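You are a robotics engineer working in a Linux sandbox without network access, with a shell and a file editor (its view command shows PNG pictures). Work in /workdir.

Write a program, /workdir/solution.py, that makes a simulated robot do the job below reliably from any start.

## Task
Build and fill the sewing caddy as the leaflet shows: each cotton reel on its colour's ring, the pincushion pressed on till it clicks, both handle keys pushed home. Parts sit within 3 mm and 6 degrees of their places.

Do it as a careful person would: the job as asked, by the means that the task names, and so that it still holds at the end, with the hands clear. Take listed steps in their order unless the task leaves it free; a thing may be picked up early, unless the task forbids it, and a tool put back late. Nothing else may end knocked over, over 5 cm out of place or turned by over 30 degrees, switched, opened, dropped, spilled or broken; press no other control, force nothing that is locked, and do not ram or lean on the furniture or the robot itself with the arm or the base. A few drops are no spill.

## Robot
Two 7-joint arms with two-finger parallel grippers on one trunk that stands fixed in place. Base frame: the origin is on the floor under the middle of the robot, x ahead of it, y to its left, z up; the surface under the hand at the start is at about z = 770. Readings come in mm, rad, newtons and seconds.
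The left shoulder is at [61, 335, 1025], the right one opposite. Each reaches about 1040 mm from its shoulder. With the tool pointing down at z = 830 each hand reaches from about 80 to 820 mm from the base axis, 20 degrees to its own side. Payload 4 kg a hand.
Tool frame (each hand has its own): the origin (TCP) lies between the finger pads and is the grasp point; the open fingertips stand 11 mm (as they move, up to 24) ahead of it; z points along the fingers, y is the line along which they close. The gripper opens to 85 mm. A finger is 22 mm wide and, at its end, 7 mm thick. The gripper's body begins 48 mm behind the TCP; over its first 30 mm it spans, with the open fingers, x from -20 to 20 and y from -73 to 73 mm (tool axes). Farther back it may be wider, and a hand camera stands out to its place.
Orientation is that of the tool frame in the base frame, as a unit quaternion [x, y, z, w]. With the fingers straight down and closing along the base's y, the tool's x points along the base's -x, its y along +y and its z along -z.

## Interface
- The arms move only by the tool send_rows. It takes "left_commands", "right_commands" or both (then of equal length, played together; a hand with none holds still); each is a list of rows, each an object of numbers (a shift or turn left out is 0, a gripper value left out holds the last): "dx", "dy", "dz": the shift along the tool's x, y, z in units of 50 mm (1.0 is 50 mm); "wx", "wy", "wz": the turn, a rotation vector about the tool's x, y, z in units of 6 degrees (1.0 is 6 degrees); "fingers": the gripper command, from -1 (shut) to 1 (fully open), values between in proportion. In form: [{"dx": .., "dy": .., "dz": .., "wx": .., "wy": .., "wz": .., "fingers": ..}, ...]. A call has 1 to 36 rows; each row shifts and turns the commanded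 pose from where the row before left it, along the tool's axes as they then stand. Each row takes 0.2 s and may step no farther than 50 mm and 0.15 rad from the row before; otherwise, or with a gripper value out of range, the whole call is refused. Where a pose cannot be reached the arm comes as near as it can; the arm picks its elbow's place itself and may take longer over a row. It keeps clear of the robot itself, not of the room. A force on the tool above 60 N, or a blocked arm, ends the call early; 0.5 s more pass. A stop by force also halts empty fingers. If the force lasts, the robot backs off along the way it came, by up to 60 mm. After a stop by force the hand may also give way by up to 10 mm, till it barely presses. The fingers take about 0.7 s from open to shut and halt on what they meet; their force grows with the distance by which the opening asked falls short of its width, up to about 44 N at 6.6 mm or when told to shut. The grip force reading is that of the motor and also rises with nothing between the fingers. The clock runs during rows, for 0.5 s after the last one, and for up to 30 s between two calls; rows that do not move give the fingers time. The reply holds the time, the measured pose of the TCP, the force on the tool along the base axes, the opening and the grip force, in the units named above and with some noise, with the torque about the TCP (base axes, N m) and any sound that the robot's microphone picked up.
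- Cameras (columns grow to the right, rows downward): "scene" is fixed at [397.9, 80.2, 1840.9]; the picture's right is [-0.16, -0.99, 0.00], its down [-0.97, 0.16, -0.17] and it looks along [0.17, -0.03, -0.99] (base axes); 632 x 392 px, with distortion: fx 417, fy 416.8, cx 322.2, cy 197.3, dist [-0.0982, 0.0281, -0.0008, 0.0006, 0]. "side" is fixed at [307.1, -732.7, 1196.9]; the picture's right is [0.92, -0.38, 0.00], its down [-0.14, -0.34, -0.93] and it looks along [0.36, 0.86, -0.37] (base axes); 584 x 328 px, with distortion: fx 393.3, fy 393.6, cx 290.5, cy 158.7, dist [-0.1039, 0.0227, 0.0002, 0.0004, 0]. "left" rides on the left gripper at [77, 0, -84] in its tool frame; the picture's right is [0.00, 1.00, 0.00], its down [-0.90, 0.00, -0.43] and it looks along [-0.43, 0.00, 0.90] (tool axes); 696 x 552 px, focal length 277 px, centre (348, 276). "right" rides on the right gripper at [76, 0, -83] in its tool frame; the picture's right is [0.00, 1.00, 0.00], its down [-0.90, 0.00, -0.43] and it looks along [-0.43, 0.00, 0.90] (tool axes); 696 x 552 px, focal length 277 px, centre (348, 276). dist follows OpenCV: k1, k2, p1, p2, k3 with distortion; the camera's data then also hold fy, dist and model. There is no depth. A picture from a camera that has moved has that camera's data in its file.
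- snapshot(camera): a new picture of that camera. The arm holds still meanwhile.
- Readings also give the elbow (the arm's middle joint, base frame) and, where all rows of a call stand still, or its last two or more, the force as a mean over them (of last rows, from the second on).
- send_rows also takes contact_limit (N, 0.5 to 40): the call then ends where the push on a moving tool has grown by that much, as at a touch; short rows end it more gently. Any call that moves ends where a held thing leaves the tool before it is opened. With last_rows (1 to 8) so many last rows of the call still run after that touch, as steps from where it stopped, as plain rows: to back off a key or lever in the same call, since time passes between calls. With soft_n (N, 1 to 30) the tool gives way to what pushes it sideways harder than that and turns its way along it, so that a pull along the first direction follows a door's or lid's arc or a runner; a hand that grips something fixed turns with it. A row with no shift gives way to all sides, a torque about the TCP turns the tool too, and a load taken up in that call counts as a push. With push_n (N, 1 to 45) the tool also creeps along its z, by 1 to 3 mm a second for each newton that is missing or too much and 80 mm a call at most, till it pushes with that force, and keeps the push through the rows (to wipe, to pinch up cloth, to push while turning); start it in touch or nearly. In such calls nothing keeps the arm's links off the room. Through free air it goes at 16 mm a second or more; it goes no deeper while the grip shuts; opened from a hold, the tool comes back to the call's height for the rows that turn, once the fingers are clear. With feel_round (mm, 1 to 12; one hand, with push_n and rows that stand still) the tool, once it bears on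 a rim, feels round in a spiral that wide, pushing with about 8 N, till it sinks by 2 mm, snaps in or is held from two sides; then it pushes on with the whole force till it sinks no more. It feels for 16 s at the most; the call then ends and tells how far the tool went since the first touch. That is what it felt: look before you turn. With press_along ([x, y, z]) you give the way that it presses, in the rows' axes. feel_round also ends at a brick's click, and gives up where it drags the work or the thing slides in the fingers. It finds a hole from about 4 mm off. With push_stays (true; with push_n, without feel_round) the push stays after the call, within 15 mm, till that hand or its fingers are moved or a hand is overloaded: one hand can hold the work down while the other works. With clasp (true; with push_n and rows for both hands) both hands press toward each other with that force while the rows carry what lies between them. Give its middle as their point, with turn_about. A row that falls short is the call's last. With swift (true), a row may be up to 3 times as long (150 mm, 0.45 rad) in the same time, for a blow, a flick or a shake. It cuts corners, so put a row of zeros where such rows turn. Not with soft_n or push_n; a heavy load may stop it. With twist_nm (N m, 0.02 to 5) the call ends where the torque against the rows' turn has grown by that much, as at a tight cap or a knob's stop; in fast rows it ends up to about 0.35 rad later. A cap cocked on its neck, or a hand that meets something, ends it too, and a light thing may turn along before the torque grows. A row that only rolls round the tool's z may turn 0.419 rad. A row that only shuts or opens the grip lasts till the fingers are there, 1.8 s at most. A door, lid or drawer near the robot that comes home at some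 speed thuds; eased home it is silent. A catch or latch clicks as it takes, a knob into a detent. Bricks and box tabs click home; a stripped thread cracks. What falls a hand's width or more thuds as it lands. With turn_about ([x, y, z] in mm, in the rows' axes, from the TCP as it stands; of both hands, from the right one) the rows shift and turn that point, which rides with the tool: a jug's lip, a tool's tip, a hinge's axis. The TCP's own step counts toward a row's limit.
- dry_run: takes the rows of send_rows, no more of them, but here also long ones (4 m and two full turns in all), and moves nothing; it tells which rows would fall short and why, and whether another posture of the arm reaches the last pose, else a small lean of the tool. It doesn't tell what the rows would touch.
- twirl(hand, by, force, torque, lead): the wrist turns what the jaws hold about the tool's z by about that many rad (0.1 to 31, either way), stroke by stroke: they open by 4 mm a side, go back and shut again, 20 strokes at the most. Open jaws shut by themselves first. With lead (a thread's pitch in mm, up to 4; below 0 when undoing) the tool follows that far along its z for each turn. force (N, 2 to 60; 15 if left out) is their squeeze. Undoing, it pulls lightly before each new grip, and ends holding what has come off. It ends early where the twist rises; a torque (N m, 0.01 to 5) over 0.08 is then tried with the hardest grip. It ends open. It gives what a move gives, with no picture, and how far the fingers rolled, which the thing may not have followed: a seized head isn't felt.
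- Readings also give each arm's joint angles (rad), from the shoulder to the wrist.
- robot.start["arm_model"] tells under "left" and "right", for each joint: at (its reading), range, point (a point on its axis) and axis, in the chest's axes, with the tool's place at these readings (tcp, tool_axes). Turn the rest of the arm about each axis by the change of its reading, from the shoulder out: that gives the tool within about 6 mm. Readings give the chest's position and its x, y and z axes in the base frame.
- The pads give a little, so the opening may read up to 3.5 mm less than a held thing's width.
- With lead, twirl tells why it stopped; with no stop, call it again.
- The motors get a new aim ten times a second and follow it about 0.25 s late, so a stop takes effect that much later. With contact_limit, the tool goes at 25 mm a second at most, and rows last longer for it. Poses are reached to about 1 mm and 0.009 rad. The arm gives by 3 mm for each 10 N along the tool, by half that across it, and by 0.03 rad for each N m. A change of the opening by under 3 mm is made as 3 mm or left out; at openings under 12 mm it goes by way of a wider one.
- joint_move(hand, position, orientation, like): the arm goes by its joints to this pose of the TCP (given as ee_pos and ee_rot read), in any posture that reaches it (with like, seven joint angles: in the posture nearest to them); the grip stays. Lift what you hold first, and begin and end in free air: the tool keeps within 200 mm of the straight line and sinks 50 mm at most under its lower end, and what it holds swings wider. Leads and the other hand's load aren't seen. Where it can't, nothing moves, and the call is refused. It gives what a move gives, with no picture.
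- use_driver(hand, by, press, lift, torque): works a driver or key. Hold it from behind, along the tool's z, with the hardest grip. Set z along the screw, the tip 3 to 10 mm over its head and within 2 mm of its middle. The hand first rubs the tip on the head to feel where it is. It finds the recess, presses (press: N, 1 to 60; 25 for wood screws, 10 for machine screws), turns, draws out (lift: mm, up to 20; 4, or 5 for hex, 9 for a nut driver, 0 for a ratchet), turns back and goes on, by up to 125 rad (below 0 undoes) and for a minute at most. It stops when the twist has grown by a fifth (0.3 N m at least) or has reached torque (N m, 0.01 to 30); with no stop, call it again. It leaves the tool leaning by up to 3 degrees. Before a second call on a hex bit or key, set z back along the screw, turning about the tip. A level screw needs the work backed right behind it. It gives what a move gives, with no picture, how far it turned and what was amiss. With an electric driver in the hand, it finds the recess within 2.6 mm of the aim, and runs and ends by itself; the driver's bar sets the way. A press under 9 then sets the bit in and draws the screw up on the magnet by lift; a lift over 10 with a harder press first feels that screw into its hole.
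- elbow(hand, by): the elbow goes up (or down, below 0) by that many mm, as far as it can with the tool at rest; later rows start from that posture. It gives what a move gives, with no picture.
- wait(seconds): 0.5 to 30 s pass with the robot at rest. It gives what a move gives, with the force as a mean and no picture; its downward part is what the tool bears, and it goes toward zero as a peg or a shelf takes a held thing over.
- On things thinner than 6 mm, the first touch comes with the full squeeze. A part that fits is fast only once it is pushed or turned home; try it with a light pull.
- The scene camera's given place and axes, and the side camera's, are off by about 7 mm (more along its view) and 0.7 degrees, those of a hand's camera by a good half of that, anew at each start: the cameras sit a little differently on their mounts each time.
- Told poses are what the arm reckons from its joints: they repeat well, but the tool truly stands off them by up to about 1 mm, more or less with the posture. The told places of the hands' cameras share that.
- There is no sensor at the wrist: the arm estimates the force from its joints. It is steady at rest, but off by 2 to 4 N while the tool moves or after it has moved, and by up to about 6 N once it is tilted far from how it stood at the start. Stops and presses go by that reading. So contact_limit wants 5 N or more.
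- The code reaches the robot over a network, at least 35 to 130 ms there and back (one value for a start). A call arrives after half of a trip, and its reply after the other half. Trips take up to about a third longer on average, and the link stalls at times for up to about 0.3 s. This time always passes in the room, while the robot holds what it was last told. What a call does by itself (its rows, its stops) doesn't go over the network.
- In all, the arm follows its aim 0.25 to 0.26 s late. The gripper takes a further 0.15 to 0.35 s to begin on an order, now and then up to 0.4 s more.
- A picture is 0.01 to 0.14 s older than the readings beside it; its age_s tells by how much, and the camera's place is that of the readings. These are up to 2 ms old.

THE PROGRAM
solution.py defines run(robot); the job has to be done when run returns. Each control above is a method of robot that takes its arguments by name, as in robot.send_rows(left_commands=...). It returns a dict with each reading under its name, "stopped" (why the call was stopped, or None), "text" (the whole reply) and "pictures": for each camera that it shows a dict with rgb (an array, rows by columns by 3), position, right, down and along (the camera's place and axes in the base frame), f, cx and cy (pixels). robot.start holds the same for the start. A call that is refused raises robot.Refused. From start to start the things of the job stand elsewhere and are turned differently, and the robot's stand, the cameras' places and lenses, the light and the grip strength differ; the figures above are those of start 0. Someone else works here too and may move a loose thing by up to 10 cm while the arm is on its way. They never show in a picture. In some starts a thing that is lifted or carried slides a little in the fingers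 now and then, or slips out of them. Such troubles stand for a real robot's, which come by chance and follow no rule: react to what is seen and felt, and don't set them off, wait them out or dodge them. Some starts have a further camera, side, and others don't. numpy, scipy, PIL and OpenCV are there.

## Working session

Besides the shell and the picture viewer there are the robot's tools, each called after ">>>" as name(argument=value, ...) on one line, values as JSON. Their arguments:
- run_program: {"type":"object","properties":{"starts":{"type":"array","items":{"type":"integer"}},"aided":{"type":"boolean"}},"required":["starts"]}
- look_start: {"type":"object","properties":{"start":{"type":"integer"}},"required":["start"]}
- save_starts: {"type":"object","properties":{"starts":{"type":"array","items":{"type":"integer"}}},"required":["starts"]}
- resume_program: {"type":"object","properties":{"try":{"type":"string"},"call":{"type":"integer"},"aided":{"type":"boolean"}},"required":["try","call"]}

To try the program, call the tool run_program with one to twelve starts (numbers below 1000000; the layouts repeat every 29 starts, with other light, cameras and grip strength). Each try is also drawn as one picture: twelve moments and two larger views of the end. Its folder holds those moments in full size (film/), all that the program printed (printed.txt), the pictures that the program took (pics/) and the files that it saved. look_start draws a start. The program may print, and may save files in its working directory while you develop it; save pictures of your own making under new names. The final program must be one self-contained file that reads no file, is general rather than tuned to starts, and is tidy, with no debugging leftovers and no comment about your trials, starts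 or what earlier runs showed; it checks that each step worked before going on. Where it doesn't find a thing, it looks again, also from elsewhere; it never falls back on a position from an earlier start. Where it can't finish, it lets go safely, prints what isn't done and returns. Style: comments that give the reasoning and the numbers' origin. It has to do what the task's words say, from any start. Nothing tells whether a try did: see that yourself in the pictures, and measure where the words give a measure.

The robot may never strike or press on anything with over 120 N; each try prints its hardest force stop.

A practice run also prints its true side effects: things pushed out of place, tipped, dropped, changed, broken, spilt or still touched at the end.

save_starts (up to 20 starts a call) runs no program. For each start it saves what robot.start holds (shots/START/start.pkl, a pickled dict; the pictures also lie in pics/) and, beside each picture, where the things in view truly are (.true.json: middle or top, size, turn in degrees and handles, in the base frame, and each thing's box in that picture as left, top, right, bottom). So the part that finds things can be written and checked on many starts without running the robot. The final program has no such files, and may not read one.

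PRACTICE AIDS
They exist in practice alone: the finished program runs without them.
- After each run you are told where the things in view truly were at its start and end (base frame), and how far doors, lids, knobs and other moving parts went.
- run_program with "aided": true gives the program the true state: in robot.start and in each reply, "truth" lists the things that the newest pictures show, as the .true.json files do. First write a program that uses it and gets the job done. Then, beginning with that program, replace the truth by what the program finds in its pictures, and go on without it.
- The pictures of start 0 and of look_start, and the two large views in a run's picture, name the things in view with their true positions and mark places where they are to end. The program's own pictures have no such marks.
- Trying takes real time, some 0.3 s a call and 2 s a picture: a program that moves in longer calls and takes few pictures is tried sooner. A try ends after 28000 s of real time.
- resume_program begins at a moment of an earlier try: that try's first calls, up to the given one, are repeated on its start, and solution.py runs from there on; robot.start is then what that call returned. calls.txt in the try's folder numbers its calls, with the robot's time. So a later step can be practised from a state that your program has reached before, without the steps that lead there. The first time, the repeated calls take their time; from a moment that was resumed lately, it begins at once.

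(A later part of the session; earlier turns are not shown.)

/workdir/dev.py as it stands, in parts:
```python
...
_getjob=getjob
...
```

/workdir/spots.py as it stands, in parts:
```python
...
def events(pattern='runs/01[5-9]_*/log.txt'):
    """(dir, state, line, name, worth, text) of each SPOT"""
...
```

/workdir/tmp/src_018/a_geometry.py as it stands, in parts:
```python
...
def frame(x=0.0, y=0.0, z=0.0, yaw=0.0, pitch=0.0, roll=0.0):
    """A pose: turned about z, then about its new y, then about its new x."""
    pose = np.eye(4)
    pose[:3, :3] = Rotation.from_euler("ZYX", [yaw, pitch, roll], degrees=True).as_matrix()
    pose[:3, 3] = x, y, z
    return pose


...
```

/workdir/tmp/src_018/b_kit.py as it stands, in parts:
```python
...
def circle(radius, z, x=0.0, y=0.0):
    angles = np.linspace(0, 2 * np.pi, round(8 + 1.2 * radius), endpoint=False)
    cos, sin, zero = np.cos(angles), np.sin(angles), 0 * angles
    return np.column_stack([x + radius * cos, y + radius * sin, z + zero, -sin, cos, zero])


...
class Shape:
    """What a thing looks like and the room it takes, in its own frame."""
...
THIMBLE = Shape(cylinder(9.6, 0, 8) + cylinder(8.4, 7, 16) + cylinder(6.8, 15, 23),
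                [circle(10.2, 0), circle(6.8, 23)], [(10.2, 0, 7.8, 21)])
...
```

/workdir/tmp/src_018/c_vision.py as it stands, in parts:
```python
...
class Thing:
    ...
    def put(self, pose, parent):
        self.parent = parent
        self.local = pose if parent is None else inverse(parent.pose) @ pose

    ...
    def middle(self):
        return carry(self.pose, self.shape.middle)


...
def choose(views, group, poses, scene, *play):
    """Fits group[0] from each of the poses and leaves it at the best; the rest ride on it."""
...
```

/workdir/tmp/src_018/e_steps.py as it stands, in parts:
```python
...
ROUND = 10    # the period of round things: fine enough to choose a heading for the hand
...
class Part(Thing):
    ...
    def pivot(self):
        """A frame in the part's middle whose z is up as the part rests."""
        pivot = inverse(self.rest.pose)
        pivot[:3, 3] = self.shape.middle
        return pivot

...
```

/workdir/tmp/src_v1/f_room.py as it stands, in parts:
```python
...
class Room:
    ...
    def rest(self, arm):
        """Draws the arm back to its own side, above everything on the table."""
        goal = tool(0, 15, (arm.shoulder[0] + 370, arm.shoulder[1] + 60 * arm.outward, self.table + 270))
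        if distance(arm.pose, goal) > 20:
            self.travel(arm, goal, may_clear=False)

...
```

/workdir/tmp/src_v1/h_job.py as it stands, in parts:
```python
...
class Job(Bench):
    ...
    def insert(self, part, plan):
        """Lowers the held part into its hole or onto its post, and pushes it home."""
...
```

View /workdir/tmp/o.png

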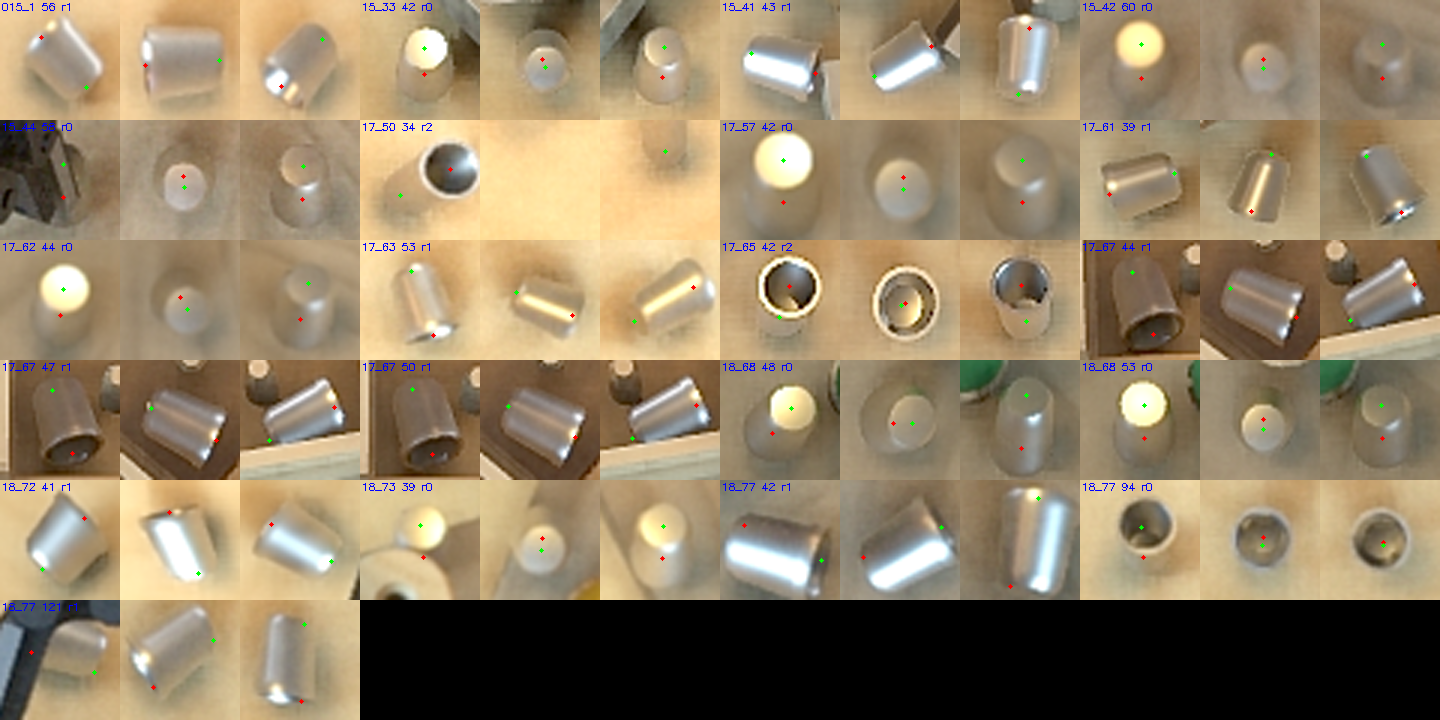

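```bash
cd /workdir; cat > tmp/u5.py <<'E'
import sys; sys.path.insert(0,'/workdir')
import dev
from spots import *
ev=[e for e in events() if e[3]=='thimble' and e[4]>3]
cases=[]
for D,n,i,name,worth,l in ev:
    if ('017_start67' in D and n>44): continue
    j,V,p=dev._getjob(D,n);p.known=True
    if '018_start77' in D and n in (42,94):
        if n==42: m=p.middle();p.put(frame(*m[:2],794,-58+180)@p.rest.pose,None)
        else: m=p.middle();p.rest=p.kind.rests[2];p.put(frame(*m[:2],770)@p.rest.pose,None)
    T=[t for t in j.things if t is p or math.dist(t.middle(),p.middle())<80]
    cases.append((V,p,T,p.pose,D[-11:]+' %d'%n))
def make(a):
    lip,inner,r0,z0,r1,z1,top,h=a
    return Shape(THIMBLE.solids,[circle(lip,0),circle(inner,0),circle(top,h)],[(r0,z0,r1,z1)])
def total(sh,v=False):
    s=0
    for V,p,T,pose,name in cases:
        p.shape=sh;f=choose(V,[p],[pose],T,(2,2,1),(1,1,3) if p.rest.period>ROUND else (1,1,.1),p.pivot());s+=f.score
        if v: print(name,p.kind.rests.index(p.rest),f,end=' | ')
    return s/len(cases)
print(total(THIMBLE,1))
a=np.array([10,8.4,9.5,2,7.7,21,6.8,23]);best=total(make(a))
for it in range(2):
    for k in (0,1,2,4,6,7):
        for d in (-.6,-.3,.3,.6):
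            b=a.copy();b[k]+=d;s=total(make(b))
            if s>best+.002: best,a=s,b
    print(a,best,flush=True)
total(make(a),1)
E
timeout 560 python3 tmp/u5.py
```

```text
/015_start1 56 1 0.69/137 | 015_start33 42 0 0.78/128 | 015_start41 43 1 0.59/140 | 015_start42 60 0 0.55/128 | 015_start44 58 0 0.55/96 | 017_start50 34 2 0.54/61 | 017_start57 42 0 0.49/126 | 017_start61 39 1 0.67/134 | 017_start62 44 0 0.52/125 | 017_start63 53 1 0.62/140 | 017_start65 42 2 0.64/114 | 017_start67 44 1 0.64/125 | 018_start68 48 0 0.66/126 | 018_start68 53 0 0.60/128 | 018_start72 41 1 0.74/134 | 018_start73 39 0 0.49/115 | 018_start77 42 1 0.36/142 | 018_start77 94 2 0.37/86 | 018_start77 121 1 0.51/109 | 0.5799566463855095
[10.3  8.4  9.8  2.   6.8 21.   6.5 23. ] 0.6318350763388421
[10.3  8.4  9.8  2.   6.2 21.   6.5 22.7] 0.6383047588082946
/015_start1 56 1 0.63/138 | 015_start33 42 0 0.81/90 | 015_start41 43 1 0.65/134 | 015_start42 60 0 0.62/90 | 015_start44 58 0 0.68/66 | 017_start50 34 2 0.60/56 | 017_start57 42 0 0.61/88 | 017_start61 39 1 0.68/126 | 017_start62 44 0 0.61/88 | 017_start63 53 1 0.63/128 | 017_start65 42 2 0.77/131 | 017_start67 44 1 0.63/123 | 018_start68 48 0 0.66/91 | 018_start68 53 0 0.71/89 | 018_start72 41 1 0.67/131 | 018_start73 39 0 0.56/79 | 018_start77 42 1 0.55/137 | 018_start77 94 2 0.62/118 | 018_start77 121 1 0.46/107 | 
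```

```bash
cd /workdir; ls; wc -l src/*; cat build.sh
```

```text
L
R
ba.py
build.sh
dev.py
ef.py
explib.py
geo.py
kin.py
m1.py
m1x.py
m2.py
m3.py
m4.py
m5.py
m6.py
m7.py
mont.py
ortho.py
pics
prof.py
runs
shots
solution.py
spots.py
src
start0
t1.py
t10.py
t11.py
t12.py
t13.py
t14.py
t15.py
t16.py
t17.py
t18.py
t2.py
t3.py
t4.py
t5.py
t6.py
t7.py
t8.py
t9.py
tmp
v1.py
v2.py
v3.py
v4.py
v5.py
   195 src/a_geometry.py
   153 src/b_kit.py
   325 src/c_vision.py
   192 src/d_arm.py
   167 src/e_steps.py
   320 src/f_room.py
   426 src/g_look.py
   374 src/h_job.py
    80 src/z_dev.py
  2232 total
#!/bin/bash
cd /workdir
if [ "$1" = final ]; then cat src/[a-y]_*.py | grep -v '#dev$' > solution.py; else cat src/[a-z]_*.py > solution.py; fi
python -m pyflakes solution.py 2>/dev/null; python -c "import ast;ast.parse(open('solution.py').read())"; wc -l solution.py
```

```bash
cd /workdir; cat src/g_look.py
```

```text
# ---------------------------------------------------------------- finding the kit

# By how many mm and degrees a fit may move a part that is in its place, or that lies flat.
FITTED, FLAT = (1, 1), ((3, 3, 0.4), (0.1, 0.1, 4))


def leaning_play(part, rest):
    """The same for a part that leans.  A round part's roll can't be seen, so it is held."""
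    return 2, (6, 6, 0.05) if rest.period == ROUND else (0.05, 4, 4) if part.shape.flanks else 5


def on_table(stand):
    """The pose of the base or of a rack, set level on the table."""
    (x, y, _), along = stand.pose[:3, 3], stand.pose[:3, 0]
    return frame(x, y, TABLE - stand.shape.skin[:, 2].min(), math.degrees(math.atan2(along[1], along[0])))


class Bench(Room):
    """Keeps track of the kit with the hand cameras."""

    def riders(self, thing):
        return [part for part in self.parts if part.parent is thing and part.known]

    def glance(self, arm, point, askew, tilt, away):
        """A view of the point with the hand heading askew of its bearing, or None if it can't be had."""
        for more in (0, 12, -12, 25, -25):
            pose = arm.facing(point, arm.bearing(point) + askew, tilt + more, away + 2 * max(more, 0))
            if self.free(arm, pose):
                try:
                    self.travel(arm, pose)
                    return View(arm)
                except Trouble as trouble:
                    log("glance", trouble)  #dev
                    continue
        return None

    def hunt(self, thing, views, arms, yaws=range(0, 360, 3), play=1.0):
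        """Finds a thing that stands level anywhere on the table, with further views if need be."""
        group = [thing] + self.riders(thing)
        known = [other for other in self.things if other not in group]
        further = ((arm, np.array([x, y * arm.outward, TABLE]))
                   for x, y in ((660, 330), (560, 60), (760, 150), (520, 460)) for arm in arms)
        before = thing.local
        while True:
            for view in filter(None, views):
                ahead = view.pose[:3, :3] @ [0, -0.45, 1]
                centre = view.eye + ahead * (TABLE - view.eye[2]) / min(ahead[2], -0.6)
                plane = frame(*centre[:2], before[2, 3])
                fields = [(view, view.edge_field(plane[:3, 3], 1.8, known))]
                poses = search(fields, group, plane, frame(), (240, 360), 3, yaws, 6)
                found = choose([view], group, poses, known + group, (8, 8, play), (0.1, 0.1, 5))
                log("hunt", thing.name, found, show(thing.pose))  #dev
                if found.score > 0.5 and found.count > 0.2 * len(thing.shape.edges) + 40:
                    thing.known = True
                    return
                thing.local = before
            arm, point = next(further, (None, None))
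            if arm is None:
                raise Stuck(f"the {thing.name} is nowhere to be seen")
            views = [self.glance(arm, point, 0, 30, 430)]

    def calibrate(self, arm):
        """Works out how the camera really sits on the hand, from views all round the base."""
        for _ in range(3):
            views = [self.glance(arm, self.base.pose[:3, 3], *vantage) for vantage in (
                (55, 12, 320), (25, 42, 330), (0, 5, 370), (-25, 42, 330), (-60, 12, 320))]
            views = [view for view in views if view]
            # From above, a camera that sits farther back looks much like a base that lies lower.
            mount = Freedom(views, 6, 0.7)
            self.base.local = on_table(self.base)
            freedoms = [mount, Freedom([self.base], (10, 10, 0.5), (0.1, 0.1, 3))]
            fit(views, [self.base], freedoms + [Freedom([view], 0.25, 0.05) for view in views],
                [self.base], (14, 8, 4, 2, 1.25))
            scores = [match([view], [self.base], [self.base]).score for view in views]
            log("calibrate", arm.side, mount.moved * [1, 1, 1, 57.3, 57.3, 57.3], np.round(scores, 2), show(self.base.pose))  #dev
            if len(views) > 2 and min(scores) > 0.6:
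                arm.mount = arm.mount @ twist(mount.moved)
                return
            self.hunt(self.base, views[::-1], [arm], play=8)
        raise Trouble(f"the {arm.side} camera's views of the base don't agree")

    def leaflet(self, views):
        """The leaflet as an obstacle: a wide pale sheet that leans back from the far side."""
        xs, ys = np.arange(620, 1000, 5.0), np.arange(-550, 550, 5.0)
        grid = np.stack(np.meshgrid(xs, ys, TABLE, indexing="ij"), -1)
        pale = np.zeros(grid.shape[:2], bool)
        for view in views:
            light, a, b = np.moveaxis(view.read(view.lab, view.project(grid)), -1, 0)
            shown = view.shows(grid.reshape(-1, 3), solids_of(self.things)).reshape(pale.shape)
            pale |= (light > 60) & (np.hypot(a, b) < 16) & shown
        rows = np.flatnonzero(pale.sum(1) > 30)
        if not len(rows):
            return Solids()
        foot = ys[pale[rows[0]:rows[0] + 4].any(0)]
        log("leaflet", xs[rows[0]] - 10, foot[0], foot[-1])  #dev
        # Its ends may be hidden or in shade, so it gets 60 mm more on either side.
        return box(0, 80, foot[0] - 60, foot[-1] + 60, 0, 330).at(frame(xs[rows[0]] - 10, 0, TABLE, pitch=24))

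    def colour(self, views, thing, points):
        """The Lab colour at a thing's points, or None if no view shows them."""
        found = [view.colour(carry(thing.pose, points), solids_of(self.things + [thing])) for view in views]
        found = [lab for lab in found if lab is not None]
        return tuple(np.median(found, 0)) if found else None

    def tint(self, views, thing, points):
        """A colour's hue, which shade leaves alone, as a vector; white has little."""
        light, a, b = self.colour(views, thing, points) or (100, 0, 0)
        return np.array([a, b]) / max(math.hypot(a, b), 0.7 * light, 1)

    def sort_reels(self, views):
        """Gives each reel the seat on the ring that is nearest to its thread in colour."""
        reels = [part for part in self.parts if part.shape is REEL]
        seats = [reel.seat for reel in reels]
        for askew in (0, 45, -45):
            views += filter(None, [self.glance(self.arms[1], self.racks[0].pose[:3, 3], askew, 30, 380)])
            rings = np.array([self.tint(views, self.base, carry(seat, RING)) for seat in seats])
            threads = np.array([self.tint(views, reel, THREAD) for reel in reels])
            unlike = np.linalg.norm(threads[:, None] - rings, axis=2)
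            pairs = linear_sum_assignment(unlike)
            log("colours", unlike[pairs], pairs[1])  #dev
            # Neighbouring colours, red and yellow or yellow and green, lie about 0.8 apart.
            if np.sort(unlike[pairs])[-2] < 0.5:
                for i, j in zip(*pairs):
                    reels[i].seat, reels[i].tint = seats[j], threads[i]
                return
        raise Trouble("the reels' colours don't match the rings'")

    def survey(self):
        """Finds the base, the racks and the parts, and calibrates both cameras on the base."""
        # Until all is found, the hands keep above the tallest part: a racked upright, 157 mm.
        self.fixed = box(200, 1500, -1200, 1200, 0, TABLE + 160)
        for arm in self.arms:
            # Heading along the forearm, the camera is on the far side and the wrist can turn both ways.
            x, y, _ = arm.pose[:3, 3] - arm.elbow
            arm.follow(between(arm.pose, tool(math.degrees(math.atan2(y, x)), 0, arm.pose[:3, 3]), 45, 8))
            if arm.twisted():
                arm.untwist(arm.pose)
            arm.raise_elbow()
        views = []
        for arm in self.arms[::-1]:
            self.travel(arm, tool(0, 30, (arm.shoulder[0] + 380, 230 * arm.outward, TABLE + 310)))
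            views.insert(0, View(arm))
        self.hunt(self.base, views, self.arms, play=8)
        for arm in self.arms:
            self.calibrate(arm)
        for view in views:
            view.local = view.tool @ view.arm.mount
        for rack, order in zip(self.racks, (-1, 1)):
            for part in self.parts:
                part.known |= part.parent is rack and part.shape is not UPRIGHT
            self.hunt(rack, views[::order], self.arms[::order])
        # An upright stands either in its socket or loose on the table.
        uprights = [part for part in self.parts if part.shape is UPRIGHT]
        views.append(self.glance(self.arms[0], carry(self.racks[1].pose, [-60, 40, 40]), 0, 40, 380))
        views = [view for view in views if view]
        for part in uprights:
            found = choose(views[::2], [part], [part.pose], self.things + [part], (1, 1, 0.5), (0.3, 0.3, 1))
            log("racked", found)  #dev
            part.known = found.score > 0.45
        for part in uprights:
            if not part.known:
                part.put(frame(z=TABLE), None)
                self.hunt(part, views[::-1], self.arms, range(0, 180, 10), 0.5)
        self.sort_reels(views)
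        self.fixed = box(200, 1500, -1200, 1200, 0, TABLE) + self.leaflet(views)
        self.at_first = views, [Thing(thing.name, thing.shape, thing.pose) for thing in self.things]

    def measure(self, thing, views):
        """Fits a thing to the views near where it should be."""
        if not isinstance(thing, Part):
            thing.local = on_table(thing)
            fit(views, [thing] + self.riders(thing), [Freedom([thing], (3, 3, 0.7), (0.1, 0.1, 1.5))], self.things)
            return match(views, [thing], self.things)
        if thing.parent and thing.local[2, 3] < -5:
            play = (0.3, 0.3, 0.1), (0.1, 0.1, 0.3)    # a socket holds its part
        else:
            play = (3, 3, 0.2), (0.1, 0.1, 3)
        return choose(views, [thing], [thing.pose], self.things, *play, thing.pivot())

    def review(self, views, focus):
        """Measures a part and what it stands on, and checks its neighbours.

        Someone may have moved any of them.  Returns whether all are where they were.
        """
        still = True
        for thing in self.things:
            apart = np.linalg.norm(thing.skin()[:, :2] - focus.middle()[:2], axis=1).min()
            if thing.parent in (self.base, *self.arms) or apart > 130:
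                continue
            local, pose = thing.local, thing.pose
            found = self.measure(thing, views)
            log("review", thing.name, found, show(thing.local)) if thing in (focus, focus.parent) or found.score < 0.3 and found.count > 19 else 0  #dev
            missing = found.score < 0.27 and found.count >= (12 if thing is focus else 25)
            if missing or thing not in (focus, focus.parent):
                thing.local = local
            if missing and thing is focus:
                keep_state(self, views, thing)  #dev
                thing.lose()
                raise Trouble(f"the {thing.name} isn't where it was")
            if missing and not thing.doubted:
                keep_state(self, views, thing)  #dev
                if isinstance(thing, Part):
                    self.spot(thing, thing.middle(), 290)
                else:
                    self.hunt(thing, views, self.arms)
                thing.doubted = distance(pose, thing.pose) < 5
                return False
            still &= distance(pose, thing.pose) < 5 and angle_between(pose, thing.pose) < 6
        keep_state(self, views, focus)  #dev
        return still

    def top_under(self, point):
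        """The height of the base, its pocket's floor, the rack or the table under the point."""
        stands = solids_of([self.base, *self.racks])
        heights = TABLE + np.array([36, 26, 24, 20])
        return next((z for z in heights if stands.gap(np.array([[*point[:2], z - 0.5]])) < 0), TABLE)

    def guesses(self, part, views, point, span):
        """Where the views suggest that a lost part is, as (poses, parent, rest, play)."""
        known = [thing for thing in self.things if thing is not part]
        fields = [(view, view.edge_field(point, 1.2, known)) for view in views]
        radius = np.linalg.norm(part.shape.skin - part.shape.middle, axis=1).max()
        # It may have slid back to where it came from, or on into its seat.
        (rack, place), upright = part.berth, part.kind.rests[0]
        yield [rack.pose @ place], rack, upright, FITTED
        seats = [part.short_of(self.base.pose @ part.seat, short) for short in np.arange(0, part.kind.travel, 5)]
        yield seats, self.base, upright, FITTED
        if part.origin:
            yield [part.origin[0]], None, part.origin[1], FLAT
        # One that goes into a hole may have caught at a slant in the mouth of either.
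        for stand, hole in ((rack, place), (self.base, part.seat)) if place[2, 3] < 0 else ():
            part.put(stand.pose @ shifted(hole, -hole[2, 3] * UP), None)
            yield [likeliest(fields, part, slantings(part.pose))], None, upright, leaning_play(part, upright)
        for rest in part.kind.rests:
            part.rest = rest
            yaws = np.arange(0, rest.period, min(10, math.degrees(4 / radius)))
            for height in TABLE + np.array([0, 24, 36]):
                poses = search(fields, [part], frame(*point[:2], height), rest.pose, (span, span), 2, yaws, 8)
                drops = [self.top_under(carry(pose, part.shape.middle)) - height for pose in poses]
                yield [shifted(pose, z * UP) for pose, z in zip(poses, drops) if abs(z) < 5], None, rest, FLAT
            # A stout round part looks quite different once its axis slopes; a long one may lie on others.
            stout = part.shape in (RIBBON, THIMBLE, CUSHION, REEL) and rest.period > ROUND
            starts = [(30, 0)] + [(30, -35), (30, 35)] * stout + [(85, 0)] * (part.shape in (UPRIGHT, BAR))
            leaning = []
            for (view, edges), (height, slope) in itertools.product(fields, starts):
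                plane, sloping = frame(*point[:2], TABLE + height), frame(pitch=slope) @ rest.pose
                for pose in search([(view, edges)], [part], plane, sloping, (span, span), 2, yaws, 3):
                    part.put(pose, None)
                    leaning.append(likeliest(fields, part, leanings(part, pose @ part.pivot(), view.eye)))
            yield leaning, None, rest, leaning_play(part, rest)

    def recognise(self, part, views, point, span, least):
        """Takes the best guess that scores at least so much; returns whether there is one."""
        scene = [thing for thing in self.things if thing is not part] + [part]
        before = part.pose, part.parent, part.rest
        best = 3.0, *before    # under 3 standard deviations it may be anything
        for poses, parent, rest, play in self.guesses(part, views, point, span):
            for pose in poses:
                part.rest = rest
                found = choose(views, [part], [pose], scene, *play, part.pivot())
                if found.score > 0.4 and part.shape in (PIN, UPRIGHT, BAR) and parent is None:
                    found = choose(views, [part], lengthwise(part), scene, *play, part.pivot())
                # The less a guess assumes, the less evidence it needs.
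                worth = found.evidence + 0.7 * (rest is before[2]) - 0.7 * (play not in (FITTED, FLAT))
                worth -= 1.5 * sum(math.dist(part.middle(), phantom) < 6 for phantom in part.phantoms)
                log("   spot", part.name, found, "%.1f" % worth, "gap %.1f" % self.obstacles(part).gap(part.skin()), self.at_rest(part), self.is_scenery(part, found), self.right_colour(part, views), part.kind.rests.index(rest), "lean" * (play not in (FITTED, FLAT)), parent and parent.name, show(part.pose @ part.pivot())) if found.score > 0.42 and worth > best[0] - 1 else 0  #dev
                if found.score > least and worth > best[0] and self.right_colour(part, views):
                    if parent or self.at_rest(part) and not self.is_scenery(part, found):
                        best = worth, part.pose, parent, rest
        worth, pose, parent, part.rest = best
        part.put(pose, parent)
        log("SPOT", part.name, "%.1f" % worth, match(views, [part], scene), show(part.pose @ part.pivot()), part.kind.rests.index(part.rest), parent and parent.name)  #dev
        keep_state(self, views, part)  #dev
        return worth > 3

    def at_rest(self, part):
        """Whether a loose part can be as it is: borne by something, inside nothing, leaning under 55 degrees."""
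        skin, obstacles = part.skin(), self.obstacles(part)
        borne = skin[:, 2].min() < TABLE + 3 or solids_of(t for t in self.things if t is not part).gap(skin) < 3
        # The solids have no holes, and a standing part's foot may be in one.
        sunk = 10 if part.rest is part.kind.rests[0] and part.berth[1][2, 3] < 0 else 3
        inside = obstacles.gap(skin) < -sunk or obstacles.gap((skin + part.middle()) / 2) < -1
        return borne and not inside and (part.pose @ part.pivot())[2, 2] > 0.57

    def is_scenery(self, part, found):
        """Whether the first pictures show the same edges, although none of the kit was there."""
        views, things = self.at_first
        if solids_of(things).gap(part.skin()) < 10:
            return False
        first = match(views, [part], things + [part])
        log("      first", first, found)  #dev
        return first.count > 30 and first.score > 0.6 * found.score

    def right_colour(self, part, views):
        if part.shape is CUSHION:
            # Its outline is much the same either way up.  In Lab's a its red cloth has over 23, wood under 17.
            cloth, foot = self.colour(views, part, CLOTH), self.colour(views, part, FOOT)
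            return not (cloth and cloth[1] < 19 or foot and foot[1] > 24)
        return part.tint is None or math.dist(self.tint(views, part, THREAD), part.tint) < 0.55

    def spot(self, part, point, away, least=0.48):
        """Looks round the point for the part, from three sides; returns whether it is there."""
        point, views = np.append(point[:2], TABLE + 20), []
        for arm in self.arms[::1 if point[1] > 0 else -1]:
            if len(views) < 2:
                views += filter(None, [self.glance(arm, point, askew, tilt, away) for askew, tilt in ((50, 30), (0, 0), (-50, 30))])
        found = len(views) > 1 and any(self.recognise(part, views, point, span, least) for span in (120, 240))
        part.known |= found
        return found

    def seek(self, part):
        """Looks for a lost part where it was last, then all over the table from higher up."""
        # A place where it only seemed to be says nothing about where it is.
        if not any(math.dist(part.middle(), phantom) < 1 for phantom in part.phantoms) or part.last is None:
            part.last = part.middle()
        last = part.last
        places = [np.array([x, y, last[2]]) for x in (440, 700) for y in (-420, -140, 140, 420)]
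        places.sort(key=lambda place: math.dist(place, last))
        # Half in a pocket, or on wood of its own colour, a part shows fewer of its edges.
        if not (self.spot(part, last, 290) or self.spot(part, last, 240, 0.42)
                or any(self.spot(part, place, 370) for place in places)):
            raise Stuck(f"the {part.name} is nowhere to be seen")

    def post_watcher(self, watcher, part, along, tried=()):
        """Brings a hand to where its camera best sees the part, if it can along the given line.

        It keeps 25 degrees from the directions of the views already tried.
        """
        solids, holder = solids_of(self.things), watcher.other.solids()
        foot, across = part.pose[:3, 3], unit(np.cross(along, UP))
        poses = np.array([watcher.pose] + [watcher.facing(foot, heading, tilt, away) for heading in range(0, 360, 15)
                                           for tilt in (45, 60, -40, -55) for away in (215, 260, 320)])
        obstacles, skin, rated = self.obstacles(), self.hand_skin(watcher.width), []
        for k in np.flatnonzero(watcher.room(poses) > 10):
            pose = poses[k]
            if obstacles.gap(carry(pose, skin[::3])) < 22 or self.apart(watcher, pose, skin, holder) < 45:
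                continue
            camera = Camera(watcher, pose, holder + hand_solids(watcher.width).at(pose))
            if any(unit(foot - camera.eye) @ unit(foot - view.eye) > 0.9 for view in tried):
                continue
            points, ways = camera.visible_edges(part, solids)
            # How many pixels each edge moves for a millimetre across, and for one upward.
            rays = points - camera.eye
            slopes = unit(np.cross(rays, ways)) * camera.focal / np.linalg.norm(rays, axis=1, keepdims=True)
            worth = np.log(1 + np.sum((slopes @ across) ** 2)) + 0.3 * np.log(1 + np.sum(slopes[:, 2] ** 2))
            worth += 1.5 * abs(unit(foot - camera.eye) @ along)
            rated.append((worth + (0.6 if k == 0 else -angle_between(pose, watcher.pose) / 300), k))
        for _, k in sorted(rated, reverse=True)[:6]:
            try:
                if k:
                    self.travel(watcher, poses[k], may_clear=False)
                return
            except Trouble as trouble:
                log("watcher", trouble)  #dev
                if not part.known:
                    raise

    def in_hand(self, arm, part, views):
        """Fits the held part to the holder's and the watcher's views; it may have slid."""
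        # Between the pads a part can slide and turn only in their plane.
        pads = arm.pose @ frame(z=fingertip(arm.width) - 8, roll=90)
        fields = [(view, view.edge_field(part.middle(), 0.9, [])) for view in views]
        slid = [pose for some in (fields, fields[1:])
                for pose in search(some, [part], pads, inverse(pads) @ part.pose, (21, 21), 1.5, range(-60, 61, 3), 5)]
        play = (1.5, 1.5, 0.3), (0.25, 0.25, 1.5), inverse(part.pose) @ pads
        held = choose(views, [part], [part.pose], self.things, *play)
        local = part.local
        choose(views, [part], slid + [part.pose], self.things, *play)
        other = choose(views, [part], lengthwise(part), self.things, *play)
        log("  slid?", held, "%.1f" % held.evidence, other, "%.1f" % other.evidence, show(inverse(pads) @ part.pose @ inverse(local) @ inverse(arm.pose) @ pads)) if other.evidence > held.evidence + 0.3 else 0  #dev
        if other.evidence < held.evidence + 1:
            part.local = local
        return match(views[1:], [part], self.things)

    def register(self, views):
        """Fits the base to the first view, which sets the frame; the other arm's readings may be off from it."""
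        found = self.measure(self.base, views[:1])
        if found.score < 0.35 and found.count > 60:
            self.hunt(self.base, views, [views[1].arm])
        freedoms = [Freedom([self.base], (3, 3, 1.5), (0.1, 0.1, 1.5)), Freedom(views[1:], 1.5, 0.3)]
        fit(views, [self.base], freedoms, self.things)

    def line_up(self, arm, part, seated):
        """Measures how the part lies in the fingers; over its seat, also the base in the same pictures."""
        tried = []
        for _ in range(3):
            self.post_watcher(arm.other, part, arm.pose[:3, 1], tried)
            views = [View(arm), View(arm.other)]
            if seated:
                self.register(views)
            nominal = part.local  #dev
            found = self.in_hand(arm, part, views)
            pads = arm.pose @ frame(z=fingertip(arm.width) - 8, roll=90)  #dev
            log("line_up", part.name, "base", show(self.base.pose), [match([v], [self.base], self.things) for v in views], "held", show(inverse(pads) @ part.pose @ inverse(nominal) @ inverse(arm.pose) @ pads), [match([v], [part], self.things) for v in views])  #dev
            keep_state(self, views, part)  #dev
            if found.score > 0.42 and found.count >= 10:
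                return
            tried.append(views[1])

    def proudness(self, part):
        """How far before its seat the pictures show the part; it counts as lost if they don't show it."""
        arm = min(self.arms, key=lambda arm: -distance(arm.pose, part.pose))
        camera = Camera(arm, arm.pose, arm.solids() + arm.other.solids())
        if len(camera.visible_edges(part, solids_of(self.things))[0]) < 15:
            self.post_watcher(arm, part, part.pose[:3, 1])
        views = [View(arm), View(arm.other)]
        fit(views, [self.base], [Freedom([view], 2, 0.3) for view in views], self.things)
        seat, expected = self.base.pose @ part.seat, part.pose
        play = (2 if part.shape is KEY else 0.5, 0.5, 1 if part.shape is KEY else 2), (0.5, 0.5, 0.5)
        found = choose(views, [part], [expected], self.things, *play)
        local = part.local
        poses = [part.short_of(seat, short) for short in np.arange(0, part.kind.travel + 3, 4)]
        if choose(views, [part], poses, self.things, *play).evidence < found.evidence + 1:
            part.local = local
        found = match(views, [part], self.things)
        x, _, z = (inverse(seat) @ part.pose)[:3, 3]
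        log("CHECK", part.name, [match([v], [part], self.things) for v in views], show(inverse(seat) @ part.pose))  #dev
        keep_state(self, views, part)  #dev
        proud = -x if part.shape is KEY else z
        part.put(part.short_of(seat, max(proud, 0)), self.base)
        if found.score < 0.27:
            part.lose()
            raise Trouble(f"the {part.name} isn't in its seat")
        return proud
```

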